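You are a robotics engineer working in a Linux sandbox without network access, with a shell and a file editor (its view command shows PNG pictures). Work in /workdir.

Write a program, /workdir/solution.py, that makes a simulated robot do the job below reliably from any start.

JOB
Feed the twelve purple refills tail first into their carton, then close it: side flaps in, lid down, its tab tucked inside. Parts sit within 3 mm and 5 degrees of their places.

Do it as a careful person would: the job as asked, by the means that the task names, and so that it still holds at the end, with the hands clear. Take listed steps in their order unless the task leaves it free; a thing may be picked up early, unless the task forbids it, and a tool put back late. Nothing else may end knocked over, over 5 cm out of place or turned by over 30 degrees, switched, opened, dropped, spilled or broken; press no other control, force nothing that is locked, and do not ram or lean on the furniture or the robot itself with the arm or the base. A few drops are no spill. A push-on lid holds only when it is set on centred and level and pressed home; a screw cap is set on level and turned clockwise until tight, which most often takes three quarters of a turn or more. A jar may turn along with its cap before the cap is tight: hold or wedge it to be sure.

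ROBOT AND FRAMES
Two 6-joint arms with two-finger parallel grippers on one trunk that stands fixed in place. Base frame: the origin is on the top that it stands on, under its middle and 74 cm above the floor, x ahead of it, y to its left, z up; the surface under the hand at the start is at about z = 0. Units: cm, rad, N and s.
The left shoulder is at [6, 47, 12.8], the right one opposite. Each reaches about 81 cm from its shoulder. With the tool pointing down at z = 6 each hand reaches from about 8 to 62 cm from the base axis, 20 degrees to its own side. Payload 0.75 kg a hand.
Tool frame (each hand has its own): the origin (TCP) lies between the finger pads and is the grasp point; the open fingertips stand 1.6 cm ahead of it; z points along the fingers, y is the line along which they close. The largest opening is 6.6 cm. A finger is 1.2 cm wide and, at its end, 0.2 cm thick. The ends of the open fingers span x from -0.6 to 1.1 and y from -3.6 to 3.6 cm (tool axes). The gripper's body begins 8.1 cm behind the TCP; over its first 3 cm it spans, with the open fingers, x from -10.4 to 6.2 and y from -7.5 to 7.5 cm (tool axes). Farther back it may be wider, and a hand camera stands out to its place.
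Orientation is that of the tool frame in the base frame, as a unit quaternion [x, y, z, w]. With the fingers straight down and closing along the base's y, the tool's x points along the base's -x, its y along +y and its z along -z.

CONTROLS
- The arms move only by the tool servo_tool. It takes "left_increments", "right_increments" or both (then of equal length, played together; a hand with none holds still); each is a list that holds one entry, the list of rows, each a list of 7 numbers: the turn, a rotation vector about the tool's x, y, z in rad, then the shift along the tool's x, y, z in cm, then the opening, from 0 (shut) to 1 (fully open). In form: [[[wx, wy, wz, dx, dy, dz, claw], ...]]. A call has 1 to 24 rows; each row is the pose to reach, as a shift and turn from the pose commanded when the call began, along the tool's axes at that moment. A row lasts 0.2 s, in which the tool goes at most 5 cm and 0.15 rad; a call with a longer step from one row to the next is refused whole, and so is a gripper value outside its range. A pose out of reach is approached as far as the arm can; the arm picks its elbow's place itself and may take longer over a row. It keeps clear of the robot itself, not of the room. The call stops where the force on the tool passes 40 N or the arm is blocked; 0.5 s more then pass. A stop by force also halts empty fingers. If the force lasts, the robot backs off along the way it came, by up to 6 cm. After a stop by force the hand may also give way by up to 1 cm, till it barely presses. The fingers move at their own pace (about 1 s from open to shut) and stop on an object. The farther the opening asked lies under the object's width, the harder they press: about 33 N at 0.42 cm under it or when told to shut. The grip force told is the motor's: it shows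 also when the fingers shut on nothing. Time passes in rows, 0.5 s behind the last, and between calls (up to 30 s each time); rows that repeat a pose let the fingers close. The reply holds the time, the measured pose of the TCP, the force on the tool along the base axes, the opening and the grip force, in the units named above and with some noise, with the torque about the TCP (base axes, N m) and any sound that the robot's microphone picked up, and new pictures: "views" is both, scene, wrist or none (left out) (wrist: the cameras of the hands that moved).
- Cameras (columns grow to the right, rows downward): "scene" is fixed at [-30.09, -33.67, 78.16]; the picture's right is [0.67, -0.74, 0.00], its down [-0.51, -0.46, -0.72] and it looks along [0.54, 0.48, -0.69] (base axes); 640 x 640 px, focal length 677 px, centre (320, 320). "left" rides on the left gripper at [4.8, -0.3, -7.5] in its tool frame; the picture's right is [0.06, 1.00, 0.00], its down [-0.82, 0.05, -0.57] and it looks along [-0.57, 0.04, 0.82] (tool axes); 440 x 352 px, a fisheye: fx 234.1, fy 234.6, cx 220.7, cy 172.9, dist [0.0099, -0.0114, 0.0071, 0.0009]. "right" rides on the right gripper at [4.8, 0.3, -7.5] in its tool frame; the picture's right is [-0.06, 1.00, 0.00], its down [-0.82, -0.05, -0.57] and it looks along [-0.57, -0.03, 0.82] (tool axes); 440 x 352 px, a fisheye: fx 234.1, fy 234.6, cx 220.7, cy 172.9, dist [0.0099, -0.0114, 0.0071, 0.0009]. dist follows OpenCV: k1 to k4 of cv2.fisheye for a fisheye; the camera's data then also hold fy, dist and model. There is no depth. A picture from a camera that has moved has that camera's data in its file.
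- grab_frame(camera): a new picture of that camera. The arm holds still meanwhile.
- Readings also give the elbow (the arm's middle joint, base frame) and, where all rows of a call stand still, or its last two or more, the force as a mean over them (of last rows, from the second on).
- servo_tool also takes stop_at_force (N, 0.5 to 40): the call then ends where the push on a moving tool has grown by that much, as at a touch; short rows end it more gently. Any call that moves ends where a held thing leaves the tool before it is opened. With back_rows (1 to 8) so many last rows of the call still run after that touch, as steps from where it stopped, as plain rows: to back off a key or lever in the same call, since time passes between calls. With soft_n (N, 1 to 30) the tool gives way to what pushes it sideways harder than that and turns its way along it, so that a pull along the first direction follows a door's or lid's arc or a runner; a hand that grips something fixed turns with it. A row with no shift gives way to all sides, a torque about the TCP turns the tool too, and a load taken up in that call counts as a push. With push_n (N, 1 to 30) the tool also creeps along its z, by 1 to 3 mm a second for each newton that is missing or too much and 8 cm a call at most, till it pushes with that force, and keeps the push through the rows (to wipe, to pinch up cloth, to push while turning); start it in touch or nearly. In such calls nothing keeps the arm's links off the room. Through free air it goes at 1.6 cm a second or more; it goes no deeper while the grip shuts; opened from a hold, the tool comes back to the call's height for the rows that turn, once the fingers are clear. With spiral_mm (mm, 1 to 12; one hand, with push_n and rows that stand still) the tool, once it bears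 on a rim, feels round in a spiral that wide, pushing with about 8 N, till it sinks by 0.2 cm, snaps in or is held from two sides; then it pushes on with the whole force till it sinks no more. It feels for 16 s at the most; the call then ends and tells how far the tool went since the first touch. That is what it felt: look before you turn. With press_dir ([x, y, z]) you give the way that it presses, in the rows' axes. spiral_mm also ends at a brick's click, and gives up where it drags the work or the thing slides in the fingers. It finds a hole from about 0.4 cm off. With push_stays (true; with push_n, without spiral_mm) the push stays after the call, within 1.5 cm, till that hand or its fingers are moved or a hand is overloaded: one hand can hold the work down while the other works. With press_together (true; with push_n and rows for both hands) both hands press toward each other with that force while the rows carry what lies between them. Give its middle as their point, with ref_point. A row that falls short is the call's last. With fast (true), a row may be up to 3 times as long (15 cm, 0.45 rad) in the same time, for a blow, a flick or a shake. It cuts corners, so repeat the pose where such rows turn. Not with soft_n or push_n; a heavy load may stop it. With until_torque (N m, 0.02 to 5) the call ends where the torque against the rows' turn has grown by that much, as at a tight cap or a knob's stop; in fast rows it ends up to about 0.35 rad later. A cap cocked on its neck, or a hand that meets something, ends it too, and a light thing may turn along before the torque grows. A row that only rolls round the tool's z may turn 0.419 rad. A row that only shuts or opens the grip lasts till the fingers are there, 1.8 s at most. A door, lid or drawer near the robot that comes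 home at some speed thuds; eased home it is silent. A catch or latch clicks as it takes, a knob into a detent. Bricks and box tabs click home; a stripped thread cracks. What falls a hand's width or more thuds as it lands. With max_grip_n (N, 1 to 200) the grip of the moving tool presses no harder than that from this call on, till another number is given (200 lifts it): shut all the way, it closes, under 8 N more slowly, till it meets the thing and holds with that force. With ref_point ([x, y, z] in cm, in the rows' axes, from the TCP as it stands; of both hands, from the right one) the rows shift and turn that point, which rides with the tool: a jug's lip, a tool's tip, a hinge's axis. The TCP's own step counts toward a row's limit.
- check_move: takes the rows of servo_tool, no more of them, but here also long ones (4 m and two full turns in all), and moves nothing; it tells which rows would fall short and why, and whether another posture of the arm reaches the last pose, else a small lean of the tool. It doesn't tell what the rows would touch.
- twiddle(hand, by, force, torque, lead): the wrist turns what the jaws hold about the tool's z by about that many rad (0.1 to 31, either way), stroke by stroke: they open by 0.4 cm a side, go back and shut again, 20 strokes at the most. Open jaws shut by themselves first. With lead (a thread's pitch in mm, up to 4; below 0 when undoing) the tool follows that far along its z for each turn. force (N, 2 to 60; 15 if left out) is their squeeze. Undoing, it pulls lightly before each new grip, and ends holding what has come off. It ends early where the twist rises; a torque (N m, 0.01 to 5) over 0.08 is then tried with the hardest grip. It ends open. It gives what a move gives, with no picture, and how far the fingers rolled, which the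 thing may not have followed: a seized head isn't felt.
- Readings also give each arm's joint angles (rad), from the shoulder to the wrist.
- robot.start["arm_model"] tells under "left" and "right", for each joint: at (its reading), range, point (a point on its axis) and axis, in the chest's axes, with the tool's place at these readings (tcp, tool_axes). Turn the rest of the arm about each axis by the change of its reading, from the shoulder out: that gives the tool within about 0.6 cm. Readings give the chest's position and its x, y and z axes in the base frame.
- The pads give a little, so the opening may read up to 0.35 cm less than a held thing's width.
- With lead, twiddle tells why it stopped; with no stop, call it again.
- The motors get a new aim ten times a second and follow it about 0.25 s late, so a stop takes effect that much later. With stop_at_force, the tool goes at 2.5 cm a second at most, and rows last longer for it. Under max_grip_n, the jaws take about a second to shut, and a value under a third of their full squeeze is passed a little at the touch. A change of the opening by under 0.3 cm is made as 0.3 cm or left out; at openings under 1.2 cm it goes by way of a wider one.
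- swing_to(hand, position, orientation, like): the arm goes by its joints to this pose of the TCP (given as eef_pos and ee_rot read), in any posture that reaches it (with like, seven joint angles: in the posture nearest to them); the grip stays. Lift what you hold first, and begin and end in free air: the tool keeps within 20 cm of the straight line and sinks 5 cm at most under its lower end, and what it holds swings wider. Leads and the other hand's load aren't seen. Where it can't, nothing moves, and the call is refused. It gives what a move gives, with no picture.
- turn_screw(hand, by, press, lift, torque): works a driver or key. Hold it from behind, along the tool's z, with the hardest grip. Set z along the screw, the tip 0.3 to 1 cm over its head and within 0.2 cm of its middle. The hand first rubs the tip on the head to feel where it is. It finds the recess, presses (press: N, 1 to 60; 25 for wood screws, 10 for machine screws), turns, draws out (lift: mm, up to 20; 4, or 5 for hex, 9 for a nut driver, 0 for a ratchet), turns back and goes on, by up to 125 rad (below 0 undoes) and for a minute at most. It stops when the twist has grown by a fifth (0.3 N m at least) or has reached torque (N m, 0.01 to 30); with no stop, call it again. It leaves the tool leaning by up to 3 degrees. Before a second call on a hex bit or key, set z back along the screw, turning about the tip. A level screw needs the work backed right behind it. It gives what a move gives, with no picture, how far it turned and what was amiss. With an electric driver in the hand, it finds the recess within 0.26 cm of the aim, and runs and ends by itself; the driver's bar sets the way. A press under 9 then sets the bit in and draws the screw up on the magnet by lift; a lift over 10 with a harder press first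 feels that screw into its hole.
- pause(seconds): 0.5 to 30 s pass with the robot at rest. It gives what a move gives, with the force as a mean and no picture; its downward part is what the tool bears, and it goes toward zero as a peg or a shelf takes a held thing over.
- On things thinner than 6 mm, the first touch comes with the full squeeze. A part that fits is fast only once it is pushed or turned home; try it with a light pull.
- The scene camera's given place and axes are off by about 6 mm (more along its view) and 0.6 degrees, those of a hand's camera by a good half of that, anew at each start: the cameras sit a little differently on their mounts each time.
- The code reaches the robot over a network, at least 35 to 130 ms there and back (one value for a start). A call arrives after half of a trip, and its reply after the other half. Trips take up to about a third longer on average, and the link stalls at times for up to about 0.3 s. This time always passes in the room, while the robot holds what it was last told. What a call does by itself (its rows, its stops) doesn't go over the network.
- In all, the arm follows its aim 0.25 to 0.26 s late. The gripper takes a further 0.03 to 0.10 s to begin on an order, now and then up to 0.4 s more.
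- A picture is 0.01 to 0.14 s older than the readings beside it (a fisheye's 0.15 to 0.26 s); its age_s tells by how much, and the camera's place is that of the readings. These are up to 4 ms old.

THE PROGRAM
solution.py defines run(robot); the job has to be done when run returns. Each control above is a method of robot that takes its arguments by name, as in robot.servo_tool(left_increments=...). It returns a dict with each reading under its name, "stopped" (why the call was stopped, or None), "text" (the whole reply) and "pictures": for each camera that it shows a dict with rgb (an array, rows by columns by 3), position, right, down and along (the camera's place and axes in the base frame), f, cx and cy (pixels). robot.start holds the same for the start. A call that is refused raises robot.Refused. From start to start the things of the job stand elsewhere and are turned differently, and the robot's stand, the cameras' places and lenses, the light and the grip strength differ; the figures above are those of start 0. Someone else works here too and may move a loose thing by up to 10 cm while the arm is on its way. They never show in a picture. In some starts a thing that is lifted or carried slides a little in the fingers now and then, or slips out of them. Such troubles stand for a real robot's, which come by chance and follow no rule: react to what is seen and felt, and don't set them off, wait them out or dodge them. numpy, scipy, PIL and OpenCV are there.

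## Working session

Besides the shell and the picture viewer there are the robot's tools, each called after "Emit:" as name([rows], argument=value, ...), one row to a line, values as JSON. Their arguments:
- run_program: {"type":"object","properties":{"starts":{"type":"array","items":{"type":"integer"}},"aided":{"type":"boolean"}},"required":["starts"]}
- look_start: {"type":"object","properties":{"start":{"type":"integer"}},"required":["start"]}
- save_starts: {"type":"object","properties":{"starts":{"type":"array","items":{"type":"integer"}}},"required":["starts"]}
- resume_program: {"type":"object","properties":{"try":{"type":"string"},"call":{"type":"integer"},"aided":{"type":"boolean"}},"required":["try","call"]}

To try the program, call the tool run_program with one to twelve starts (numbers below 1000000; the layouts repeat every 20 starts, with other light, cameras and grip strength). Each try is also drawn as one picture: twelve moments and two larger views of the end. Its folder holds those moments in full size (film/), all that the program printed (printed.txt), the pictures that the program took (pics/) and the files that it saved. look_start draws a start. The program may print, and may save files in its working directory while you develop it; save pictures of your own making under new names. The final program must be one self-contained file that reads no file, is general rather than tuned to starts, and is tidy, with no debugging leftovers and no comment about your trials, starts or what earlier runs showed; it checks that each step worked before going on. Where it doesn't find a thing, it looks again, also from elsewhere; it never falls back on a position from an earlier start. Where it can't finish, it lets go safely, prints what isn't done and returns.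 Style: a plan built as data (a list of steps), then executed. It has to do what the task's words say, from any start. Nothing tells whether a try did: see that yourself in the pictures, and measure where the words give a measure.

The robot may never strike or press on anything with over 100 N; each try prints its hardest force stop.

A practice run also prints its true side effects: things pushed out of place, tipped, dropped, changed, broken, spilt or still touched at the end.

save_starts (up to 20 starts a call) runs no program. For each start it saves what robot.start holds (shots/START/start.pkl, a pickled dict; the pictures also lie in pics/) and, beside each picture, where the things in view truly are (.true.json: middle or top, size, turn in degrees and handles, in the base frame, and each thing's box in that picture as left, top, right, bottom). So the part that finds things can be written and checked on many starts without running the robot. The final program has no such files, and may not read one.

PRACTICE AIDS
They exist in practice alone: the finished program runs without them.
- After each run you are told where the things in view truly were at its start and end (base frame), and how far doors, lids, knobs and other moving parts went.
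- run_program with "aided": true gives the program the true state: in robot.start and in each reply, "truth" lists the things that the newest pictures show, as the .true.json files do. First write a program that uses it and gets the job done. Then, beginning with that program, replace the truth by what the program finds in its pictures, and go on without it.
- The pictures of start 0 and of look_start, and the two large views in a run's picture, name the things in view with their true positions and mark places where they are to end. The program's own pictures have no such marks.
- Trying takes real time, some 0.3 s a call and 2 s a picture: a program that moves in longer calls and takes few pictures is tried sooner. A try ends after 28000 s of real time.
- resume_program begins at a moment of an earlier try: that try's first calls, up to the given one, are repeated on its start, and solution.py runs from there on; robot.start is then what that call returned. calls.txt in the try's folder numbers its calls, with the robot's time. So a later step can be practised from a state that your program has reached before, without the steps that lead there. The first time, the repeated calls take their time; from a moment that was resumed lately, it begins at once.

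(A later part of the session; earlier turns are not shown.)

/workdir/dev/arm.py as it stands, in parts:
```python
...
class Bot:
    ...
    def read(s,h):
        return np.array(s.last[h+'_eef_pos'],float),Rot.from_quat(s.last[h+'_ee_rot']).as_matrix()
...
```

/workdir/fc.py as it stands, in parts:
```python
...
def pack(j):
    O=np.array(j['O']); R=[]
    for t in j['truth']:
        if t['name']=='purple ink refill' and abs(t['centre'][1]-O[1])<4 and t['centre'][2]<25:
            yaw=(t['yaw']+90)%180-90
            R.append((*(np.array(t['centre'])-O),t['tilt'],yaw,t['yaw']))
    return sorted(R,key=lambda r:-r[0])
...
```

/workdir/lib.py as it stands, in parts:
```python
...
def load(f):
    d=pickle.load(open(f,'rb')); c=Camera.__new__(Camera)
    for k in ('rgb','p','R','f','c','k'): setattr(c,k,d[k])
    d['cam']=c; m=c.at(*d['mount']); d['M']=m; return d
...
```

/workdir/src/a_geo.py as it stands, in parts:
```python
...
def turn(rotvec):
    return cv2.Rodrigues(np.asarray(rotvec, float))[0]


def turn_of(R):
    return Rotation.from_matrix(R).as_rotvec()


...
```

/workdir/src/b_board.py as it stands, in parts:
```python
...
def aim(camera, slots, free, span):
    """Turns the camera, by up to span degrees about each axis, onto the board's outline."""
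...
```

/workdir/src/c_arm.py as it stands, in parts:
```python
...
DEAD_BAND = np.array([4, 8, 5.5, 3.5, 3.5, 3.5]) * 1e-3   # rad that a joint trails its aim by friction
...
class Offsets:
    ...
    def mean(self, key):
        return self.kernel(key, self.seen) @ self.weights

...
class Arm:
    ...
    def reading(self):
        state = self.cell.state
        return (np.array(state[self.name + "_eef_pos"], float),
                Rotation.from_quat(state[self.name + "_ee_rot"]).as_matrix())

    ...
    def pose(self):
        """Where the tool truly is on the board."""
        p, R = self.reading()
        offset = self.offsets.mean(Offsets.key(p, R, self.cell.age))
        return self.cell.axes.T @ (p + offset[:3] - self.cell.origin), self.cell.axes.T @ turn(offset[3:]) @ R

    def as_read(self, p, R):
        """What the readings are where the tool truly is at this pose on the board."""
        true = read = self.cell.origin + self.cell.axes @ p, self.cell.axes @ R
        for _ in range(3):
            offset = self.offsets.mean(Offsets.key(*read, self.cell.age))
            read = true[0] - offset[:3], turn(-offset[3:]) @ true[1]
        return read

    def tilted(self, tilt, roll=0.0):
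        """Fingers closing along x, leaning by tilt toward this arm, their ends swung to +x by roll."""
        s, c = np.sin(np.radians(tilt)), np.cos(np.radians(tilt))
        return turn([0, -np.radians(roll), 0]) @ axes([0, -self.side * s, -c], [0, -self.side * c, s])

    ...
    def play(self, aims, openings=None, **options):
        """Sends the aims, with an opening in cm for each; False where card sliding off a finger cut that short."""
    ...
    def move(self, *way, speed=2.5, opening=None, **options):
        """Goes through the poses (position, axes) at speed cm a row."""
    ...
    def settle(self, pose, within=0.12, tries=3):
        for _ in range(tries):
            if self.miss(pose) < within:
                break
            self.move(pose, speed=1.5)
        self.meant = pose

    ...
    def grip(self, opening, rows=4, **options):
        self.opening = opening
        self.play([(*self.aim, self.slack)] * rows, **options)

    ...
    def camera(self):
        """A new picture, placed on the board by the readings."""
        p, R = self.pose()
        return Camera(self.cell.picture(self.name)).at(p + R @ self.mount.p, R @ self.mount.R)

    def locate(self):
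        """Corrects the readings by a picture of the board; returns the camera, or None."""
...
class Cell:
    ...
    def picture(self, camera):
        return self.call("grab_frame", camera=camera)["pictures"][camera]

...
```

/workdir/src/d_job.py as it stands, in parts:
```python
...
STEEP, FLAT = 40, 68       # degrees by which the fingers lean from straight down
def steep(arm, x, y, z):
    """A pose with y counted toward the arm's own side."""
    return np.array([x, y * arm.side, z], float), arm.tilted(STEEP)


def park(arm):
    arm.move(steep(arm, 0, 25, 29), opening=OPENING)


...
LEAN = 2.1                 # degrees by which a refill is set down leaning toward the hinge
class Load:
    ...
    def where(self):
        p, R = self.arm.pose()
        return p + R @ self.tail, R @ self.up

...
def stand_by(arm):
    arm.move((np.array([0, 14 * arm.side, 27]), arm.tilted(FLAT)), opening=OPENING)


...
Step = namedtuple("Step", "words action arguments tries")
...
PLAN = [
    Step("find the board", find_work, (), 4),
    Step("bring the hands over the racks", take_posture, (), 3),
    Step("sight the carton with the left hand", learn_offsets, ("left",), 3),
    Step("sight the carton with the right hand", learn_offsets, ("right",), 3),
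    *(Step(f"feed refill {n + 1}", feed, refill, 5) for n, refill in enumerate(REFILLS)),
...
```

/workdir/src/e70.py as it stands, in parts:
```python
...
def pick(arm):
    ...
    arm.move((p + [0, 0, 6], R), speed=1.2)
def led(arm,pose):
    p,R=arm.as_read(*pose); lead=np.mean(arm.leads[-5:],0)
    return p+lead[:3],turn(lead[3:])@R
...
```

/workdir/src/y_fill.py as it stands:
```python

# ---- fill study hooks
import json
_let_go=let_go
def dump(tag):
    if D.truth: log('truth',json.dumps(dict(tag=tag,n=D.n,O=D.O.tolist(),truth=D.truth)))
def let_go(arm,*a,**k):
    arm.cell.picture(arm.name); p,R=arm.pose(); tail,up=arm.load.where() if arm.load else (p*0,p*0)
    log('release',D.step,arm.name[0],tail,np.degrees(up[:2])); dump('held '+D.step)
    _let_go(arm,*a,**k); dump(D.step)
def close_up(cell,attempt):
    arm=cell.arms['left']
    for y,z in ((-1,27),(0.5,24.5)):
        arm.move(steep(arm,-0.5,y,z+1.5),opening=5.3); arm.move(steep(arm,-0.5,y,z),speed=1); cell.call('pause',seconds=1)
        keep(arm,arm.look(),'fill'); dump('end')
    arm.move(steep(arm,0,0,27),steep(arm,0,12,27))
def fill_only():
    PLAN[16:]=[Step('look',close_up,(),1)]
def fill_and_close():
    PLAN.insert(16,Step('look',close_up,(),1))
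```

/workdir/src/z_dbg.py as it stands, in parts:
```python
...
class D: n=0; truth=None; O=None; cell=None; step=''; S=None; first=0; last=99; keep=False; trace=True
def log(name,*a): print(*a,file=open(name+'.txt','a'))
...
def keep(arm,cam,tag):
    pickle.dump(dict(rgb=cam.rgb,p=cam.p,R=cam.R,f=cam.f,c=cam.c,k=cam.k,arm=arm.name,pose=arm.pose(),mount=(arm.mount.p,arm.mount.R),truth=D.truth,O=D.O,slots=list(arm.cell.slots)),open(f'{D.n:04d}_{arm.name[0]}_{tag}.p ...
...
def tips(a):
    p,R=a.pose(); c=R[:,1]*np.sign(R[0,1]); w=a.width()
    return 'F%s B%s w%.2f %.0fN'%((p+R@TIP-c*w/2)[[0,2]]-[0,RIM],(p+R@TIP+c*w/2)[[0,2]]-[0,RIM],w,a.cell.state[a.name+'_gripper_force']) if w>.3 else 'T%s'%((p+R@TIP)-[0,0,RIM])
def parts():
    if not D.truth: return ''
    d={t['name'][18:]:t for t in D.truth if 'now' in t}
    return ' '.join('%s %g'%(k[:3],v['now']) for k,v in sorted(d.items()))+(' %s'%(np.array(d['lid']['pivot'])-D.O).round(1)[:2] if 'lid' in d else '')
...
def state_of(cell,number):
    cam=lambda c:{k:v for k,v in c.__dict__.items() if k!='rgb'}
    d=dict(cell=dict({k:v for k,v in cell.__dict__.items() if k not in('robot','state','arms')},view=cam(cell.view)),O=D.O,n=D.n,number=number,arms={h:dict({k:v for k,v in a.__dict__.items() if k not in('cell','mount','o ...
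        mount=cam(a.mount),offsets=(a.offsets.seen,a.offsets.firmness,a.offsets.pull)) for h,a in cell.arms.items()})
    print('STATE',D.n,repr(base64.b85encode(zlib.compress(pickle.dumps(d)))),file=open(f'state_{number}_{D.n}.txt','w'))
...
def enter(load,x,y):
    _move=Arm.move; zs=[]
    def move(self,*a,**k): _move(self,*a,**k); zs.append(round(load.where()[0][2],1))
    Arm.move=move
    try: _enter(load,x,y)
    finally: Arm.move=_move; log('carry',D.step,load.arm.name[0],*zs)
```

```bash
cd /workdir; for d in runs/08[6-9]* runs/09[01]*; do [ -f $d/truth.txt ] && python3 fc.py steps $d | head -6; done 2>/dev/null | cut -c1-110
```

```text
087_start1021
  1 t+0+0 1.7L3/1+0
  2 t+0+0 2.0L3/1+0 1.7R2/2-5
  3 t+0+0 2.0L3/1+0 1.8R2/2-4 1.3R2/2-5
  4 t+0+0 2.0L3/1+0 1.8R3/1-3 1.3R2/1-1 0.7L2|0+4
  5 t+0+0 2.0L2/1-2 1.8R3/1-2 1.3R2/1+2 1.1L1/1+3 0.5L1|0+1
087_start1384
  1 t+0-1 -0.1L3/13+0
  2 t+0+1 1.5R2|0+0 -1.3L2/6+0
  3 t+0+1 1.9R2/2+0 1.1R2|0+0 -1.3L2/6+0
  4 t+0+1 1.9R2/2+1 1.5R2/2+1 0.9L2|0+2 -1.3L2/6+0
  5 t+0+0 1.9R2/2+1 1.5R2/2+1 0.9L2|0+6 0.4L2|0+0 -1.3L2/5+0
088_start1021
  1 t+0-1 1.7L3/3+0
  2 t+0+1 1.8L2/3+0 1.3R3/3+0
  3 t+0+1 1.8L2/3+0 1.6R3/3+0 1.1R2/4+0
  4 t+0-1 1.9L3/2+0 1.6R2/3+0 1.2R0/3+0 0.9L2/3+1
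  5 t+0-1 1.9L3/2+0 1.7R2/2+0 1.2R0/2+5 1.0L3/3+4 0.5L2/3+7
088_start1384
  1 t+0+0 1.7L1/3+0
  2 t-0+1 1.8L0/2+0 1.4R2/4-1
  3 t-0+1 1.9L0/1-4 1.6R3/2-1 1.0R2/4+0
  4 t+0-1 1.9L2/1-4 1.7R1/2-1 1.2R0/2+1 1.0L3/2+2
  5 t+0-1 1.9L2/1-4 1.7R1/2-1 1.2R0/2+1 1.0L3/2+2 0.5L1/2+2
089_start1021
  1 t-0-1 1.6L3/4+0
  2 t-0+1 1.8L2/3+0 1.3R3/5-2
  3 t-0+1 1.9L2/1+0 1.7R3/2+0 1.0R3/5+0
089_start1384
  1 t+0-1 1.7L2/3+0
  2 t-0+1 1.8L0/2+0 1.4R2/3-1
  3 t-0+1 1.9L0/2-2 1.6R2/2+0 1.0R2/3+0
090_start1021
  1 t+0+0 1.7L2/3+0
  2 t-0+1 1.8L1/3+0 1.4R3/4-1
  3 t+0+1 1.8L1/2-1 1.6R3/3+0 1.0R2/4+0
  4 t+0-1 1.9L3/2-1 1.6R1/3-1 1.2R0/3+1 0.9L1/3+7
  5 t+0-1 1.9L3/2-1 1.6R1/3-1 1.2R0/3+1 0.9L1/3+7 0.5L2/3+6
090_start1384
  1 t+0+0 1.7L1/3-1
  2 t+0+1 1.8L0/3-1 1.4R2/4+0
  3 t+0+1 1.9L0/2-3 1.6R2/2+0 1.0R1/4+0
  4 t+0-1 1.9L2/2-3 1.6R1/2+0 1.2R-1/2+2 0.9L2/3+8
  5 t+0-1 1.9L2/2-3 1.6R1/2+0 1.2R-1/2+2 1.0L2/3+7 0.5L2/3+8
091_start1021
  1 t+0+0 1.6L2/4+0
  2 t+0+1 2.0L1/1+0 1.4R2/4+0
  3 t+0+1 2.0L1/1+0 1.6R3/2+0 1.1R2/3+0
  4 t+0+1 2.0L1/1+0 1.6R3/2+0 1.2R2/2+1 0.8L1/3+0
  5 t+0+1 2.0L1/1+0 1.6R3/2+0 1.2R2/2+2 0.9L1/2+0 0.4L2/2+0
091_start1384
  1 t-0+0 1.7L1/3+0
  2 t-0-1 1.9L2/2+0 1.4R2/4+0
  3 t-0-1 1.9L2/1-1 1.6R2/2+0 1.0R0/4+0
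  4 t-0+0 1.8L0/1-2 1.6R3/2-1 1.1R1/2+1 0.8L2/3+1
  5 t-0+0 1.9L0/1-3 1.6R3/1+0 1.1R1/1+5 0.9L2/2+1 0.1L2|0+1
```

```bash
cd /workdir; python3 - <<'E'
s=open('src/e70.py').read()
a=s.index('def led(')
head=s[:a]
body='''def led(arm,pose,d):
    p,R=arm.as_read(*pose); lead=np.mean(arm.leads[d][-5:],0)
    return p+lead[:3],turn(lead[3:])@R
Goal=namedtuple('Goal','x y z d')      # d: the way that it leans and is brought
def way(load,g):
    arm=load.arm; out=-arm.side
    goal=np.array([g.x+BIAS[arm.name],g.y*out+BIASY[arm.name],g.z]); room=np.clip(g.d*g.x+1.88,.2,.9); less=np.clip((.9-room)*1.5,0,1.3)
    return goal,lambda t,u:load.pose(goal+[-g.d*room*t,-.3*out*t,4.5*u],g.d*(LEAN-less*t))
def error(load,g):
    goal,at=way(load,g); return load.where()[0]-goal,np.degrees(turn_of(load.arm.pose()[1]@at(0,0)[1].T))
def stroke(load,g,prev):
    arm=load.arm; goal,at=way(load,g); slack=DEAD_BAND*[-g.d,1,1,1,-1,-1]
    rows=[]
    if prev is not None:
        was=way(load,prev)[1]; rows=[was(.6,.25),was(1.2,.6)]
        a,b=was(1.2,1)[0],at(1,1)[0]; k=2+int(abs(a-b)[1]/.25)
        rows+=[(a+(b-a)*(i+1)/k,at(1,1)[1]) for i in range(k)]+[at(1,1)]*2
    rows+=[at(t,t) for t in (.8,.6,.4,.2,0,0,0)]
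    arm.play([(*led(arm,r,g.d),slack) for r in rows])
    p,R=arm.reading(); arm.leads[g.d].append(np.r_[arm.aim[0]-p,turn_of(arm.aim[1]@R.T)])
def note(load,g,tag):
    arm=load.arm; arm.locate(); dump('stroke %s'%D.step[12:]); tail,up=load.where(); e,off=error(load,g)
    log('creep',D.step[12:],arm.name[0],tag,way(load,g)[0],e+[0,0,0],off,tail+9*up,'max 0')
def lower(load,n):
    arm=load.arm; out=-arm.side; mouth=load.where()[0]; g=goal_of(n); prev=None
    if not hasattr(arm,'leads'): arm.leads={}
    first=g.d not in arm.leads; trial=Goal(.3,.8,4.5,g.d) if g.d<0 else Goal(-1.4,.8,7,g.d)
    arm.move(load.pose([*mouth[:2],17]),way(load,trial if first else g)[1](1,1),speed=1)
    if first:
        p,R=arm.reading(); arm.leads[g.d]=[np.r_[arm.aim[0]-p,turn_of(arm.aim[1]@R.T)]]
        for i in range(3): stroke(load,trial,prev); arm.leads[g.d]=arm.leads[g.d][i==0:]; prev=trial
        arm.locate()
    for i in range(20):
        stroke(load,g,prev); prev=g
        for look in (0,1):
            e,off=error(load,g)
            bad=max(abs(e[1])/.05,abs(e[2])/.3,abs(off).max()/.5,abs(e[0])/.04)
            good=bad<1+.1*i
            if look or not (good or i==0): break
            note(load,g,'go%d'%i)
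        log('all',D.step[12:],arm.name[0],i,e,off)
        if good: break
def _lg(arm, tight):
    arm.load = None; before=arm.pose()
    arm.grip(0.6)
    p, R = arm.pose(); log('all','   opened',p-before[0],np.degrees(turn_of(R@before[1].T)))
    arm.move((p + [0, 0, 2.0], R), speed=1)
    arm.move(steep(arm, -.3, 0, 26.5),opening=5.3)
    keep(arm,arm.locate() or arm.camera(),'fill')
    arm.move(steep(arm, 0, 12, 27))
_let_go=_lg
def feed(cell, attempt, hand, n):
    arm = cell.arms[hand]; other,=[a for a in cell.arms.values() if a is not arm]
    if abs(other.pose()[0][1]) < 22: park(other)
    if arm.load is None: pick(arm)
    enter(arm.load, np.clip(XS[n]+.6,.2,1.4) if n<10 else -1.5, -0.7 * arm.side)
    lower(arm.load, n)
    let_go(arm, False)
BIAS={'left':-.02,'right':.07}; BIASY={'left':.06,'right':-.06}
XS=[-1.02,-.92,-.38,-.28,.28,.38,.92,1.02,1.55,1.65,-1.55,-1.65]; LEAN=2.0
HANDS=['left','right']*5+['right','left']
def goal_of(n): return Goal(XS[n],1.25,3.3,-1 if n<10 else 1)
PLAN[4:16]=[Step(f"feed refill {n + 1}", feed, (HANDS[n], n), 3) for n in range(12)]
def put_back(arm): pass
def rods():
    T=[(*(np.array(t['centre'])-D.O),t['tilt']) for t in D.truth if t['name']=='purple ink refill']
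    return sorted([r for r in T if abs(r[1])<4],key=lambda r:-r[0])
def leans():
    S=rods()
    return ' '.join(''.join('.' if r[3]==90 else 'abcdefghijklmnopqrstuvwxyz'[r[3]-91] if r[3]>90 else str(90-r[3]) for r in S if r[1]*s>0) for s in (-1,1))+' %.2f'%np.mean([r[0] for r in S] or [9])
def see(arm,tag):
    arm.locate(); dump(tag); log('ob',D.n,tag,leans(),parts()[-12:],tips(arm))
def throw(cell,attempt):
    arm=cell.arms['left']; at=lambda x,y,z:(np.array([x,y,z],float),arm.tilted(FLAT))
    park(cell.arms['right'])
    stand_by(arm); arm.look(); arm.move(at(0,7,20.5)); arm.locate(); arm.move(at(0,5,19.5),at(0,1.8,18.4),speed=1); arm.locate(); arm.settle(at(0,1.8,18.4),.2)
    see(arm,'astride')
    for i in range(4):
        arm.move(at(-1.6,1.8,18.4),speed=.2); see(arm,'drawn')
        arm.move(at(1.5+.2*i,1.8,18.4),speed=4.9); see(arm,'thrown')
        arm.move(at(0,1.8,18.4),speed=.2); see(arm,'back')
        if np.mean([r[0] for r in rods()])>.2: break
    arm.move(at(0,7,20.5),speed=1); stand_by(arm); arm.move(steep(arm,0,10,28))
D.trace=False
def carry_out(cell,step,_c=carry_out):
    if step.words in('throw','look','clear the hands'): state_of(cell,PLAN.index(step)+D.first)
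    ok=_c(cell,step)
    if step.words[:4] in('fold','brin','tuck'): cell.picture('scene'); dump('closing '+step.words)
    return ok
fill_only()
PLAN.insert(14,Step('throw',throw,(),1))
'''
open('src/e71.py','w').write(head+body)
E
./mk.sh a_geo.py b_board.py c_arm.py d_job.py z_dbg.py y_fill.py e71.py; python3 -c "import solution"
```

```text
(no output)
```

Emit:
run_program(starts=[1021,1384], aided=true)

```text
start 1021: the program ran to its end; ended at 594 s after 433 calls; force stops 0; side effects: none; picture: runs/097_start1021/film.png
truly, at the start (base frame, cm): purple ink refill middle [14.8, 14.0, 10.3], turned 180.0 degrees; purple ink refill middle [22.8, 14.0, 10.3], turned 180.0 degrees; purple ink refill middle [14.8, 18.5, 10.3], turned 180.0 degrees; purple ink refill middle [22.8, 18.5, 10.3], turned 180.0 degrees; purple ink refill middle [14.8, 23.0, 10.3], turned 180.0 degrees; purple ink refill middle [22.8, 23.0, 10.3], turned 180.0 degrees; purple ink refill middle [14.8, -13.0, 10.3], turned 180.0 degrees; purple ink refill middle [22.8, -13.0, 10.3], turned 180.0 degrees; purple ink refill middle [14.8, -17.5, 10.3], turned 180.0 degrees; purple ink refill middle [22.8, -17.5, 10.3], turned 180.0 degrees; purple ink refill middle [14.8, -22.0, 10.3], turned 180.0 degrees; purple ink refill middle [22.8, -22.0, 10.3], turned 180.0 degrees; purple ink carton tuck tab middle [23.4, 0.5, 24.1], turned to 12.0 degrees (shut 100.0, open 0.0); purple ink carton lid middle [22.0, 0.5, 21.7], turned to 122.0 degrees (shut 0.0, open 150.0); purple ink carton left flap middle [19.0, 3.6, 21.1], turned to 112.0 degrees (shut 0.0, open 140.0); purple ink carton right flap middle [19.0, -2.7, 21.0], turned to 118.0 degrees (shut 0.0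, open 140.0)
truly, at the end (base frame, cm): purple ink refill middle [20.5, -0.7, 10.5], turned -180.0 degrees; purple ink refill middle [17.9, -0.5, 10.5], turned -175.0 degrees; purple ink refill middle [19.4, -0.7, 10.5], turned -180.0 degrees; purple ink refill middle [19.9, -0.7, 10.5], turned -179.0 degrees; purple ink refill middle [18.4, -0.7, 10.5], turned -179.0 degrees; purple ink refill middle [18.9, -0.7, 10.5], turned -179.0 degrees; purple ink refill middle [20.7, 1.8, 10.5], turned -178.0 degrees; purple ink refill middle [18.2, 1.8, 10.5], turned 179.0 degrees; purple ink refill middle [19.7, 1.8, 10.5], turned -179.0 degrees; purple ink refill middle [20.2, 1.8, 10.5], turned -175.0 degrees; purple ink refill middle [18.7, 1.8, 10.5], turned -179.0 degrees; purple ink refill middle [19.2, 1.8, 10.5], turned -179.0 degrees; purple ink carton left flap middle [19.0, 3.6, 21.1], turned to 112.0 degrees (shut 0.0, open 140.0); purple ink carton tuck tab middle [23.4, 0.6, 24.2], turned to 12.0 degrees (shut 100.0, open 0.0); purple ink carton lid middle [22.1, 0.6, 21.7], turned to 120.5 degrees (shut 0.0, open 150.0); purple ink carton right flap middle [19.0, -2.6, 21.0], turned to 118.0 degrees (shut 0.0, open 140.0)
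truly, parts that move: purple ink carton tuck tab turns from 100 (shut) to 0 (open) degrees: 12 at the start, 12 to 12 on the way, 12 at the end; purple ink carton lid turns from 0 (shut) to 150 (open) degrees: 122 at the start, 120.5 to 122 on the way, 120.5 at the end; purple ink carton left flap turns from 0 (shut) to 140 (open) degrees: 112 at the start, 112 to 112 on the way, 112 at the end; purple ink carton right flap turns from 0 (shut) to 140 (open) degrees: 118 at the start, 118 to 118 on the way, 118 at the end
Done: twelve refills are in the carton, and it is closed.
lef 112 lid 120.5 rig 118 tuc 12 [2.1 0.1]

start 1384: the program ran to its end; ended at 652 s after 443 calls; force stops 0; side effects: none; picture: runs/097_start1384/film.png
truly, at the start (base frame, cm): purple ink refill middle [14.8, 14.0, 10.3], turned -180.0 degrees; purple ink refill middle [22.8, 14.0, 10.3], turned -180.0 degrees; purple ink refill middle [14.8, 18.5, 10.3], turned -180.0 degrees; purple ink refill middle [22.8, 18.5, 10.3], turned -180.0 degrees; purple ink refill middle [14.8, 23.0, 10.3], turned -180.0 degrees; purple ink refill middle [22.8, 23.0, 10.3], turned -180.0 degrees; purple ink refill middle [14.8, -13.0, 10.3], turned -180.0 degrees; purple ink refill middle [22.8, -13.0, 10.3], turned -180.0 degrees; purple ink refill middle [14.8, -17.5, 10.3], turned -180.0 degrees; purple ink refill middle [22.8, -17.5, 10.3], turned -180.0 degrees; purple ink refill middle [14.8, -22.0, 10.3], turned -180.0 degrees; purple ink refill middle [22.8, -22.0, 10.3], turned -180.0 degrees; purple ink carton tuck tab middle [23.4, 0.5, 24.1], turned to 12.0 degrees (shut 100.0, open 0.0); purple ink carton lid middle [22.0, 0.5, 21.7], turned to 122.0 degrees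 (shut 0.0, open 150.0); purple ink carton right flap middle [19.0, -2.7, 21.0], turned to 118.0 degrees (shut 0.0, open 140.0); purple ink carton left flap middle [18.9, 3.6, 21.1], turned to 112.0 degrees (shut 0.0, open 140.0)
truly, at the end (base frame, cm): purple ink refill middle [20.6, -0.7, 10.5], turned -179.0 degrees; purple ink refill middle [17.9, -0.6, 10.5], turned -176.0 degrees; purple ink refill middle [19.4, -0.7, 10.5], turned -180.0 degrees; purple ink refill middle [19.9, -0.7, 10.5], turned -180.0 degrees; purple ink refill middle [18.4, -0.7, 10.5], turned -180.0 degrees; purple ink refill middle [18.9, -0.7, 10.5], turned -180.0 degrees; purple ink refill middle [20.7, 1.8, 10.5], turned -179.0 degrees; purple ink refill middle [18.2, 1.7, 10.5], turned 176.0 degrees; purple ink refill middle [19.7, 1.8, 10.5], turned -179.0 degrees; purple ink refill middle [20.2, 1.8, 10.5], turned -179.0 degrees; purple ink refill middle [18.7, 1.8, 10.5], turned -180.0 degrees; purple ink refill middle [19.2, 1.8, 10.5], turned -180.0 degrees; purple ink carton left flap middle [19.0, 3.6, 21.1], turned to 112.2 degrees (shut 0.0, open 140.0); purple ink carton tuck tab middle [23.3, 0.6, 24.2], turned to 12.0 degrees (shut 100.0, open 0.0); purple ink carton lid middle [22.0, 0.5, 21.7], turned to 119.8 degrees (shut 0.0, open 150.0); purple ink carton right flap middle [19.0, -2.6, 21.0], turned to 118.1 degrees (shut 0.0, open 140.0)
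truly, parts that move: purple ink carton tuck tab turns from 100 (shut) to 0 (open) degrees: 12 at the start, 12 to 12 on the way, 12 at the end; purple ink carton lid turns from 0 (shut) to 150 (open) degrees: 122 at the start, 119.8 to 122 on the way, 119.8 at the end; purple ink carton right flap turns from 0 (shut) to 140 (open) degrees: 118 at the start, 118 to 118.1 on the way, 118.1 at the end; purple ink carton left flap turns from 0 (shut) to 140 (open) degrees: 112 at the start, 112 to 112.2 on the way, 112.2 at the end
Done: twelve refills are in the carton, and it is closed.
lef 112.2 lid 119.8 rig 118.1 tuc 12 [2.1 0. ]
```

```bash
cd /workdir; python3 fc.py err runs/097*; python3 fc.py steps runs/097*; cat runs/097*/ob.txt; for d in runs/097*; do python3 fc.py astride,drawn,thrown,back $d;  grep -c . $d/all.txt; ls $d/state*; done
```

```text
097_start1021 t+0+1  dx  +7 +27 +42 +12 +27 +57 +73 +43 +58 +88 +103 +73 | dy 1 0 0 1 1 0 0 1 1 0 0 3 | tw 0 2 5 1 0 1 1 1 1 1 -1 5 | lean 323454566667 | worst 1.03 8.6
097_start1384 t+0+0  dx +17 +27 +42 +12 +27 +57 +73 +43 +58 +88 +103 +73 | dy 1 0 0 1 1 0 0 1 1 0 1 2 | tw 1 1 1 0 0 1 0 0 0 0 -4 4 | lean 213344555566 | worst 1.04 7.2
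097_start1021
  1 t-0+0 -1.7L2/4+0
  2 t-0+1 -1.5R3/3+0 -1.9L2/2+0
  3 t-0+1 -1.2L2/5+0 -1.5R3/3+0 -1.9L2/2+0
  4 t-0+1 -1.0R3/4+0 -1.3L2/3+0 -1.6R3/3+0 -1.9L2/2+1
  5 t-0+0 -0.7L1/5-1 -1.0R2/4-1 -1.3L2/3+0 -1.6R3/3+0 -1.9L2/2+0
  6 t-0+1 -0.4R3/6+3 -0.7L1/5+0 -1.0R3/4+0 -1.3L2/3+0 -1.6R3/3+0 -1.9L2/2+0
  7 t-0+1 -0.1L1/6-3 -0.4R3/6+3 -0.7L1/5+0 -1.0R3/4+0 -1.3L2/3+0 -1.6R3/3+0 -1.9L2/2+1
  8 t-0+1 0.1R2/6+0 -0.2L2/5+0 -0.5R3/4+0 -0.7L1/4+3 -1.1R3/4-2 -1.3L2/3+0 -1.6R3/3+0 -1.9L2/2+1
  9 t-0+1 0.4L1/7+0 0.1R2/6-1 -0.3L2/5+0 -0.5R3/4+0 -0.8L1/4+2 -1.1R3/4-2 -1.3L2/3+0 -1.6R3/3+0 -1.9L2/2+1
  10 t-0+1 0.7R3/6+0 0.2L1/4-4 0.0R2/4-3 -0.3L2/4+0 -0.6R3/4+0 -0.8L2/4+2 -1.1R3/3-3 -1.4L2/3+0 -1.7R3/2+0 -1.9L2/2+1
  11 t+0+1 1.9R3/2+1 1.6L2/3+0 1.3R2/3+6 1.1L2/4+1 0.8R3/4+1 0.6L2/5+0 0.3R3/5+2 0.1L2/6+1 -0.2R3/6+1 -0.4L2/6+2 -0.7R1/6-4
  12 t+0+1 1.9R3/2+2 1.7L2/3+0 1.4R3/3+5 1.1L2/4+1 0.9R3/4+1 0.6L2/5+0 0.4R3/5+1 0.1L2/6+1 -0.1R3/6+1 -0.4L2/6+1 -0.6R3/6-1 -0.9L0/7+5
097_start1384
  1 t-0-1 -1.6L3/4+0
  2 t-0+0 -1.5R2/4+5 -1.6L3/4+0
  3 t-0+0 -1.2L3/4+0 -1.5R2/4+2 -1.7L3/3+0
  4 t-0+1 -0.6R3/1+0 -1.4L2/3+0 -1.6R3/3+0 -1.9L2/2+1
  5 t-0-1 -0.1L3/2+0 -1.0R2/4+0 -1.4L3/3+0 -1.6R2/3+0 -1.9L3/2+0
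  6 t-0+1 -0.5R3/5+0 -0.8L2/5+0 -1.1R3/4+0 -1.4L2/3+0 -1.6R4/3+0 -1.9L2/2+1
  7 t-0+1 -0.1L0/6+1 -0.5R3/5+0 -0.8L2/5+0 -1.1R3/4+0 -1.4L2/3+0 -1.6R3/3+0 -1.9L2/2+0
  8 t-0+1 0.1R3/6+0 -0.3L1/4-2 -0.5R3/4-3 -0.9L2/4+0 -1.1R3/4-1 -1.4L2/3+0 -1.6R4/3+0 -1.9L2/2+0
  9 t+0-1 0.4L3/7-1 0.1R2/6-2 -0.3L3/5-2 -0.5R2/4-3 -0.9L3/4-1 -1.1R3/4-2 -1.4L3/3-1 -1.6R3/3-1 -1.9L3/2+0
  10 t+0+0 0.7R2/7+3 0.4L2/7+1 0.1R3/6-1 -0.3L2/5-1 -0.5R3/5-3 -0.8L2/4+0 -1.1R3/4-1 -1.3L2/3+0 -1.6R3/3+0 -1.8L2/2+0
  11 t+0+0 1.9R3/1+1 1.8L2/2+2 1.4R3/3+1 1.1L2/3+0 0.8R3/4+1 0.6L2/4+0 0.3R3/5+0 0.1L2/5+0 -0.2R3/6+0 -0.4L2/6+1 -0.7R1/6-5
  12 t+0+0 1.9R3/1+1 1.8L2/2+1 1.4R3/3+1 1.1L2/3+0 0.9R3/4+1 0.6L2/4+0 0.4R3/5+0 0.1L2/5+0 -0.1R3/5+0 -0.4L2/5+0 -0.6R2/6-4 -0.9L1/6+4
352 astride dddcb fddcb -0.69 12 [2.  0.1] F[-3.19 -2.29] B[ 3.35 -2.26] w6.54 0N
354 drawn ffedd hffed -0.88 12 [1.6 0.1] F[-4.66 -2.24] B[ 1.91 -2.24] w6.57 0N
356 thrown 44567 24556 0.70 12 [2.2 0.1] F[-2.22 -2.5 ] B[ 4.32 -2.57] w6.54 0N
358 back 34567 24556 0.59 12 [2.  0.1] F[-2.97 -2.34] B[ 3.57 -2.34] w6.54 0N
351 astride gedcb gfedc -0.62 12 [2.1 0. ] F[-3.14 -2.24] B[ 3.41 -2.23] w6.55 0N
353 drawn igfed ihfed -0.89 12 [1.5 0.1] F[-4.7  -2.33] B[ 1.89 -2.34] w6.59 0N
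355 thrown ecba. edcba -0.39 12 [2.2 0. ] F[-2.17 -2.66] B[ 4.38 -2.69] w6.55 0N
357 back gedcb gfedc -0.68 c 12 [2. 0.] F[-3.1 -2.1] B[ 3.45 -2.07] w6.55 0N
359 drawn igfed ihfed -0.88 12 [1.5 0.1] F[-4.67 -2.29] B[ 1.9  -2.29] w6.57 0N
361 thrown 24567 23567 0.81 12 [2.3 0. ] F[-2.16 -2.59] B[ 4.39 -2.62] w6.55 0N
363 back 24567 13456 0.71 12 [2.1 0. ] F[-3.01 -2.18] B[ 3.54 -2.13] w6.55 0N
  352 astride t-0+1 0.7R3/6+0 0.2L1/4-4 0.0R2/4-3 -0.3L2/4+0 -0.6R3/4+0 -0.8L2/4+2 -1.1R3/3-3 -1.4L2/3+0 -1.7R3/2+0 -1.9L2/2+1
  354 drawn t-5+1 0.5R3/8+0 0.0L1/6-4 -0.2R2/6-2 -0.5L2/6+0 -0.8R3/6+0 -1.0L2/5+1 -1.3R3/5-2 -1.6L2/4+0 -1.8R3/4+0 -2.1L2/4+0
  356 thrown t+1+1 2.0R3/2+0 1.6L2/4-1 1.4R2/4-2 1.1L2/4+0 0.8R3/5+0 0.6L2/5+1 0.3R2/5-2 0.0L2/6+1 -0.3R3/6+0 -0.5L2/7+1
  358 back t-0+1 1.8R3/2+0 1.5L2/3-1 1.3R2/4+4 1.0L2/4+0 0.7R3/5+0 0.5L2/5+0 0.2R2/5-2 -0.1L2/6+1 -0.4R3/6+0 -0.6L2/7+1
46
runs/097_start1021/state_14_344.txt
runs/097_start1021/state_16_392.txt
runs/097_start1021/state_17_424.txt
runs/097_start1021/state_4_28.txt
  351 astride t+0+0 0.7R2/7+3 0.4L2/7+1 0.1R3/6-1 -0.3L2/5-1 -0.5R3/5-3 -0.8L2/4+0 -1.1R3/4-1 -1.3L2/3+0 -1.6R3/3+0 -1.8L2/2+0
  353 drawn t-5+1 0.4R2/9+3 0.2L2/9+1 -0.2R3/8+0 -0.6L2/7-1 -0.8R3/6-2 -1.1L2/6+0 -1.3R3/5-1 -1.6L2/5+0 -1.8R3/4+0 -2.1L2/4+0
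  355 thrown t+1+0 0.9R2/5+4 0.7L2/5+1 0.3R3/4+0 -0.1L2/3-1 -0.3R3/3-2 -0.6L2/2+0 -0.8R3/2-1 -1.1L2/1+1 -1.3R3/1+2 -1.6L2|0+3
  357 back t-0+0 0.6R2/7+3 0.4L2/7+1 0.0R3/6+0 -0.3L2/5+0 -0.6R3/5-1 -0.9L2/4+0 -1.1R3/4+0 -1.4L2/3+0 -1.6R3/3+0 -1.9L2/2+0
  359 drawn t-5+1 0.4R2/9+2 0.2L2/9+1 -0.2R3/8+0 -0.5L2/7+0 -0.8R3/6-1 -1.1L2/6+0 -1.3R3/5-1 -1.6L2/5+0 -1.8R3/4+0 -2.1L2/4+0
  361 thrown t+3+0 2.0R3/2+1 1.9L2/2+2 1.5R3/3+0 1.2L2/4+0 0.9R3/5+0 0.6L2/5+0 0.4R3/6+0 0.1L2/6+0 -0.1R3/7+0 -0.4L2/7+0
  363 back t+0+0 1.9R3/1+1 1.8L2/2+2 1.4R3/3+0 1.1L2/4+0 0.8R3/4+0 0.5L2/5+0 0.3R3/5+0 0.0L2/6+0 -0.2R3/6+0 -0.5L2/7+0
64
runs/097_start1384/state_14_343.txt
runs/097_start1384/state_16_398.txt
runs/097_start1384/state_17_434.txt
runs/097_start1384/state_4_29.txt
```

```bash
cd /workdir; python3 - <<'E'
import json,numpy as np,fc
for d in ('runs/097_start1021','runs/097_start1384'):
    print(d)
    for l in open(d+'/truth.txt'):
        j=json.loads(l)
        if j['tag'].split()[-1] in('1','2','3','4','7','8'):
            R=fc.pack(j)[:3]
            print(j['n'],j['tag'].replace('feed refill ',''),fc.top(j),' '.join(fc.f(r) for r in R))
E
grep -v opened runs/097_start1021/all.txt | head -24; cat runs/097_start1021/release.txt
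```

```text
runs/097_start1021
54 stroke 1 t+0+0  -1.3L2/2-2^1.8
58 stroke 1 t+0+0  -1.3L2/2-1^1.9
59 held 1 t+0+0  -1.3L2/2-1^1.9
64 1 t-0+0  -1.7L2/4+0
88 stroke 2 t-0+1  -1.2R3/2+1^1.8 -1.7L1/4+0
91 stroke 2 t-0+1  -1.3R3/2+0^1.6 -1.9L2/2+0
92 held 2 t-0+1  -1.3R3/2+0^1.6 -1.9L2/2+0
97 2 t-0+1  -1.5R3/3+0 -1.9L2/2+0
123 stroke 3 t-0+1  -0.7L2/2+3^1.7 -1.5R3/3+0 -1.9L2/2+0
124 held 3 t-0+1  -0.7L2/2+3^1.7 -1.5R3/3+0 -1.9L2/2+0
129 3 t-0+1  -1.2L2/5+0 -1.5R3/3+0 -1.9L2/2+0
152 stroke 4 t-0+1  -0.6R4/2+0^1.8 -1.2L2/5+0 -1.5R3/3+0
154 stroke 4 t-0+1  -0.6R2/2-4^1.6 -1.3L2/3+0 -1.6R3/3+0
155 held 4 t-0+1  -0.6R2/2-4^1.6 -1.3L2/3+0 -1.6R3/3+0
160 4 t-0+1  -1.0R3/4+0 -1.3L2/3+0 -1.6R3/3+0
244 stroke 7 t-0+1  0.6L1/2+2^1.8 -0.4R3/6+3 -0.7L1/5+0
245 held 7 t-0+1  0.6L1/2+2^1.8 -0.4R3/6+3 -0.7L1/5+0
250 7 t-0+1  -0.1L1/6-3 -0.4R3/6+3 -0.7L1/5+0
269 stroke 8 t-0+1  0.7R2/2+3^1.9 -0.1L1/6-3 -0.4R3/6+3
271 stroke 8 t-0+1  0.7R2/2+2^1.9 -0.2L2/5+0 -0.5R3/5+0
275 stroke 8 t-0+1  0.8R2/2-8^1.7 -0.2L2/4+0 -0.5R3/4+0
276 held 8 t-0+1  0.8R2/2-8^1.7 -0.2L2/4+0 -0.5R3/4+0
281 8 t-0+1  0.1R2/6+0 -0.2L2/5+0 -0.5R3/4+0
runs/097_start1384
51 stroke 1 t+0+0  -1.4L2/2-8^1.8
63 stroke 1 t-0-1  -1.3L2/2-4^1.3
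64 held 1 t-0-1  -1.3L2/2-4^1.3
69 1 t-0-1  -1.6L3/4+0
94 stroke 2 t-0+0  -1.2R2/2+2^2.0 -1.6L3/4+0
95 held 2 t-0+0  -1.2R2/2+2^2.0 -1.6L3/4+0
100 2 t-0+0  -1.5R2/4+5 -1.6L3/4+0
123 stroke 3 t-0+0  -0.6L2/2-1^1.8 -1.5R2/4+5 -1.6L3/4+0
128 stroke 3 t-0+0  -0.8L3/2-1^1.6 -1.5R2/4+2 -1.7L3/3+1
129 held 3 t-0+0  -0.8L3/2+0^1.6 -1.5R2/4+2 -1.7L3/3+1
134 3 t-0+0  -1.2L3/4+0 -1.5R2/4+2 -1.7L3/3+0
153 stroke 4 t-0+0  -0.6R3/2+0^1.8 -1.2L2/4+0 -1.5R3/4+2
156 stroke 4 t-0+1  -0.5R3/2+4^1.7 -1.2L2/4+0 -1.5R3/3+1
159 stroke 4 t-0+1  -0.6R3/2+5^1.8 -1.4L2/3+0 -1.6R3/3+0
160 held 4 t-0+1  -0.6R3/2+5^1.8 -1.4L2/3+0 -1.6R3/3+0
165 4 t-0+1  -0.6R3/1+0 -1.4L2/3+0 -1.6R3/3+0
241 stroke 7 t-0+1  0.5L1/2+12^1.7 -0.5R3/5+0 -0.8L2/5+0
243 stroke 7 t-0+0  0.5L2/2+9^1.7 -0.5R3/5+2 -0.8L2/5+3
244 held 7 t-0+0  0.5L2/2+9^1.7 -0.5R3/5+2 -0.8L2/5+2
249 7 t-0+1  -0.1L0/6+1 -0.5R3/5+0 -0.8L2/5+0
272 stroke 8 t-0+1  0.6R3/2+10^1.7 -0.1L0/6+1 -0.5R3/5+0
279 stroke 8 t-0+1  0.6R3/2+1^1.7 -0.3L1/4-3 -0.5R3/4-3
281 stroke 8 t-0+1  0.7R3/2+7^1.7 -0.3L1/4-3 -0.5R3/4-3
282 held 8 t-0+1  0.7R3/2+7^1.7 -0.3L1/4-3 -0.5R3/4-3
287 8 t-0+1  0.1R3/6+0 -0.3L1/4-2 -0.5R3/4-3
1 l 0 [ 0.1  -0.01  0.01] [-0.02 -0.14 -0.09]
1 l 1 [ 0.06  0.05 -0.05] [ 0.08 -0.03 -0.04]
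1 l 2 [ 0.08  0.03 -0.09] [ 0.01 -0.11 -0.01]
1 l 3 [ 0.05 -0.01  0.03] [-0.03 -0.12 -0.07]
2 r 0 [0.04 0.05 0.08] [0.01 0.02 0.01]
2 r 1 [-0.01 -0.13 -0.14] [-0.32 -0.01  0.1 ]
2 r 2 [-0.02  0.03 -0.13] [-0.04 -0.08 -0.01]
3 l 0 [ 0.04  0.02 -0.06] [ 0.04 -0.2  -0.21]
4 r 0 [0.   0.1  0.07] [ 0.03 -0.12 -0.07]
4 r 1 [-0.04 -0.   -0.09] [-0.05  0.02 -0.14]
5 l 0 [-0.1   0.02  0.04] [ 0.14  0.07 -0.09]
5 l 1 [-0.08 -0.06  0.01] [-0.05  0.15  0.14]
5 l 2 [-0.06  0.03 -0.03] [0.06 0.1  0.24]
5 l 3 [ 0.05 -0.09 -0.  ] [-0.13  0.07  0.16]
5 l 4 [-0.07  0.   -0.05] [0.13 0.12 0.06]
5 l 5 [ 0.01  0.04 -0.02] [ 0.13 -0.02  0.08]
6 r 0 [-0.01  0.04  0.1 ] [ 0.12 -0.03  0.18]
7 l 0 [-0.04  0.01  0.06] [-0.14  0.09  0.12]
8 r 0 [0.01 0.05 0.13] [0.27 0.05 0.04]
8 r 1 [-0.05 -0.02  0.11] [ 0.09  0.29 -0.16]
8 r 2 [-0.1   0.02  0.02] [-0.    0.18 -0.11]
8 r 3 [-0.02  0.13  0.05] [ 0.1  -0.04  0.24]
8 r 4 [ 0.05 -0.04 -0.11] [-0.1  -0.01  0.16]
9 l 0 [-0.07 -0.03  0.04] [-0.21  0.17 -0.27]
feed refill 1 l [-0.99 -1.2   3.33] [-2.12  0.04]
feed refill 2 r [-0.87  1.22  3.17] [-2.08  0.04]
feed refill 3 l [-0.36 -1.17  3.24] [-2.2  -0.03]
feed refill 4 r [-0.25  1.19  3.21] [-1.98  0.06]
feed refill 5 l [ 0.27 -1.15  3.28] [-2.02 -0.13]
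feed refill 6 r [0.44 1.23 3.4 ] [-2.03 -0.12]
feed refill 7 l [ 0.86 -1.18  3.36] [-1.91  0.13]
feed refill 8 r [1.14 1.15 3.19] [-2.01  0.09]
feed refill 9 l [ 1.53 -1.18  3.35] [-1.98  0.07]
feed refill 10 r [1.7  1.19 3.36] [-1.87  0.11]
feed refill 11 r [-1.48  1.14  3.33] [2.07 0.12]
feed refill 12 l [-1.69 -1.16  3.23] [ 2.05 -0.15]
```

```bash
cd /workdir; python3 - <<'E'
s=open('src/e71.py').read()
s=s.replace("return goal,lambda t,u:load.pose(goal+[-g.d*room*t,-.3*out*t,4.5*u],g.d*(LEAN-less*t))","return goal,lambda t,u:load.pose(goal+[-g.d*room*t,-.25*out*max(0,u-.3)/.7,4.5*u],g.d*(LEAN-less*t))")
s=s.replace("rows=[was(.6,.25),was(1.2,.6)]","rows=[was(.7,0),was(1.3,.1),was(1.3,.5)]")
s=s.replace("Goal(XS[n],1.25,3.3","Goal(XS[n],1.28,3.3").replace("at(1.5+.2*i,","at(1.65+.1*i,")
s=s.replace("fill_only()","fill_and_close()")
open('src/e72.py','w').write(s)
open('tl.py','w').write('''import sys,json,numpy as np,fc
# tails estimated from centre and lean, against the places
for d in sys.argv[2:]:
    J=[j for j in map(json.loads,open(d+'/truth.txt')) if j['tag']==sys.argv[1]]
    if not J: print(d,'none'); continue
    j=J[-1]; R=fc.pack(j); print(d[5:],fc.top(j))
    for s in (-1,1):
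        row=[r for r in R if r[1]*s>0]
        print('  ','LR'[s>0],' '.join('%+3.0f'%(100*(r[0]-9*np.sin(np.radians(90-r[3])*(1 if abs(r[5])>90 else -1))-(1.63-.652*k))) for k,r in enumerate(row)),'| y',' '.join('%.1f'%abs(r[1]) for r in row),'| tw',' '.join('%d'%r[4] for r in row),'| lean',' '.join('%d'%(90-r[3]) for r in row))
''')
E
./mk.sh a_geo.py b_board.py c_arm.py d_job.py z_dbg.py y_fill.py e72.py; python3 -c "import solution"; python3 tl.py end runs/097*
```

```text
097_start1021 t+0+1 
   L -40 -51 -51 -51 -36 -37 | y 1.2 1.2 1.2 1.2 1.2 1.0 | tw 0 1 0 1 1 5 | lean 3 4 5 6 6 7
   R  -4  -5  -5  -6  -6  +9 | y 1.3 1.3 1.3 1.3 1.3 1.3 | tw 2 5 1 1 1 -1 | lean 2 3 4 5 6 6
097_start1384 t+0+0 
   L -14 -35 -35 -36 -21 -21 | y 1.2 1.2 1.2 1.2 1.2 1.1 | tw 1 0 0 0 0 4 | lean 2 3 4 5 5 6
   R +11  -5  -5  -6  +9  +9 | y 1.3 1.3 1.3 1.3 1.3 1.2 | tw 1 1 1 0 0 -4 | lean 1 3 4 5 5 6
```

Emit:
run_program(starts=[1021,1384], aided=true)

```text
start 1021: the program ran to its end; ended at 712 s after 511 calls; force stops 0; side effects: none; picture: runs/098_start1021/film.png
truly, at the start (base frame, cm): purple ink refill middle [14.8, 14.0, 10.3], turned 180.0 degrees; purple ink refill middle [22.8, 14.0, 10.3], turned 180.0 degrees; purple ink refill middle [14.8, 18.5, 10.3], turned 180.0 degrees; purple ink refill middle [22.8, 18.5, 10.3], turned 180.0 degrees; purple ink refill middle [14.8, 23.0, 10.3], turned 180.0 degrees; purple ink refill middle [22.8, 23.0, 10.3], turned 180.0 degrees; purple ink refill middle [14.8, -13.0, 10.3], turned 180.0 degrees; purple ink refill middle [22.8, -13.0, 10.3], turned 180.0 degrees; purple ink refill middle [14.8, -17.5, 10.3], turned 180.0 degrees; purple ink refill middle [22.8, -17.5, 10.3], turned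 180.0 degrees; purple ink refill middle [14.8, -22.0, 10.3], turned 180.0 degrees; purple ink refill middle [22.8, -22.0, 10.3], turned 180.0 degrees; purple ink carton tuck tab middle [23.4, 0.5, 24.1], turned to 12.0 degrees (shut 100.0, open 0.0); purple ink carton lid middle [22.0, 0.5, 21.7], turned to 122.0 degrees (shut 0.0, open 150.0); purple ink carton left flap middle [19.0, 3.6, 21.1], turned to 112.0 degrees (shut 0.0, open 140.0); purple ink carton right flap middle [19.0, -2.7, 21.0], turned to 118.0 degrees (shut 0.0, open 140.0)
truly, at the end (base frame, cm): purple ink carton right flap middle [19.0, -1.1, 20.2], turned to 1.4 degrees (shut 0.0, open 140.0); purple ink carton lid middle [18.9, 0.5, 20.3], turned to 0.0 degrees (shut 0.0, open 150.0); purple ink carton tuck tab middle [16.7, 0.6, 19.7], turned to 83.0 degrees (shut 100.0, open 0.0); purple ink refill carton middle [18.8, 0.5, 10.7], turned -90.0 degrees; refill packing board middle [18.8, 0.5, 3.5], turned -90.0 degrees; refill carton leaflet middle [42.3, -3.3, 13.3], turned -80.0 degrees; practice cloth middle [31.0, -53.8, 1.5], its own corners [[22.3, -47.1, 2.0], [20.2, -60.6, 0.2], [38.8, -59.4, 1.2], [40.8, -49.1, 0.1]], 31% lying open
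truly, parts that move: purple ink carton tuck tab turns from 100 (shut) to 0 (open) degrees: 12 at the start, 10.5 to 100 on the way, 83 at the end; purple ink carton lid turns from 0 (shut) to 150 (open) degrees: 122 at the start, -0 to 122.5 on the way, 0 at the end; purple ink carton left flap turns from 0 (shut) to 140 (open) degrees: 112 at the start, 1.4 to 112.1 on the way, 1.4 at the end; purple ink carton right flap turns from 0 (shut) to 140 (open) degrees: 118 at the start, 1.4 to 118.1 on the way, 1.4 at the end
Done: twelve refills are in the carton, and it is closed.
lid 0 rig 1.4 tuc 83 [2.1 0. ]

start 1384: the program ran to its end; ended at 887 s after 608 calls; force stops 0; side effects: none; picture: runs/098_start1384/film.png
truly, at the start (base frame, cm): purple ink refill middle [14.8, 14.0, 10.3], turned -180.0 degrees; purple ink refill middle [22.8, 14.0, 10.3], turned -180.0 degrees; purple ink refill middle [14.8, 18.5, 10.3], turned -180.0 degrees; purple ink refill middle [22.8, 18.5, 10.3], turned -180.0 degrees; purple ink refill middle [14.8, 23.0, 10.3], turned -180.0 degrees; purple ink refill middle [22.8, 23.0, 10.3], turned -180.0 degrees; purple ink refill middle [14.8, -13.0, 10.3], turned -180.0 degrees; purple ink refill middle [22.8, -13.0, 10.3], turned -180.0 degrees; purple ink refill middle [14.8, -17.5, 10.3], turned -180.0 degrees; purple ink refill middle [22.8, -17.5, 10.3], turned -180.0 degrees; purple ink refill middle [14.8, -22.0, 10.3], turned -180.0 degrees; purple ink refill middle [22.8, -22.0, 10.3], turned -180.0 degrees; purple ink carton tuck tab middle [23.4, 0.5, 24.1], turned to 12.0 degrees (shut 100.0, open 0.0); purple ink carton lid middle [22.0, 0.5, 21.7], turned to 122.0 degrees (shut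 0.0, open 150.0); purple ink carton right flap middle [19.0, -2.7, 21.0], turned to 118.0 degrees (shut 0.0, open 140.0); purple ink carton left flap middle [18.9, 3.6, 21.1], turned to 112.0 degrees (shut 0.0, open 140.0)
truly, at the end (base frame, cm): purple ink carton right flap middle [18.9, -1.1, 20.2], turned to 1.4 degrees (shut 0.0, open 140.0); purple ink carton lid middle [18.9, 0.5, 20.3], turned to 0.0 degrees (shut 0.0, open 150.0); purple ink carton tuck tab middle [16.6, 0.5, 19.7], turned to 83.0 degrees (shut 100.0, open 0.0); purple ink refill carton middle [18.7, 0.5, 10.7], turned -91.0 degrees; refill carton leaflet middle [44.8, 9.9, 13.3], turned -85.0 degrees; refill packing board middle [18.8, 0.5, 3.5], turned -90.0 degrees; practice cloth middle [31.0, -53.8, 1.5], its own corners [[22.3, -47.1, 2.0], [20.3, -60.6, 0.2], [38.8, -59.4, 1.2], [40.8, -49.1, 0.1]], 31% lying open
truly, parts that move: purple ink carton tuck tab turns from 100 (shut) to 0 (open) degrees: 12 at the start, 11.7 to 100 on the way, 83 at the end; purple ink carton lid turns from 0 (shut) to 150 (open) degrees: 122 at the start, -0 to 122 on the way, 0 at the end; purple ink carton right flap turns from 0 (shut) to 140 (open) degrees: 118 at the start, 1.4 to 118.1 on the way, 1.4 at the end; purple ink carton left flap turns from 0 (shut) to 140 (open) degrees: 112 at the start, 1.4 to 112.1 on the way, 1.4 at the end
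tuck in the tab: the lid springs open, so its tab is not inside
tuck in the tab: the tab does not fold
Done: twelve refills are in the carton, and it is closed.
lid 0 rig 1.4 tuc 83 [2. 0.]
```

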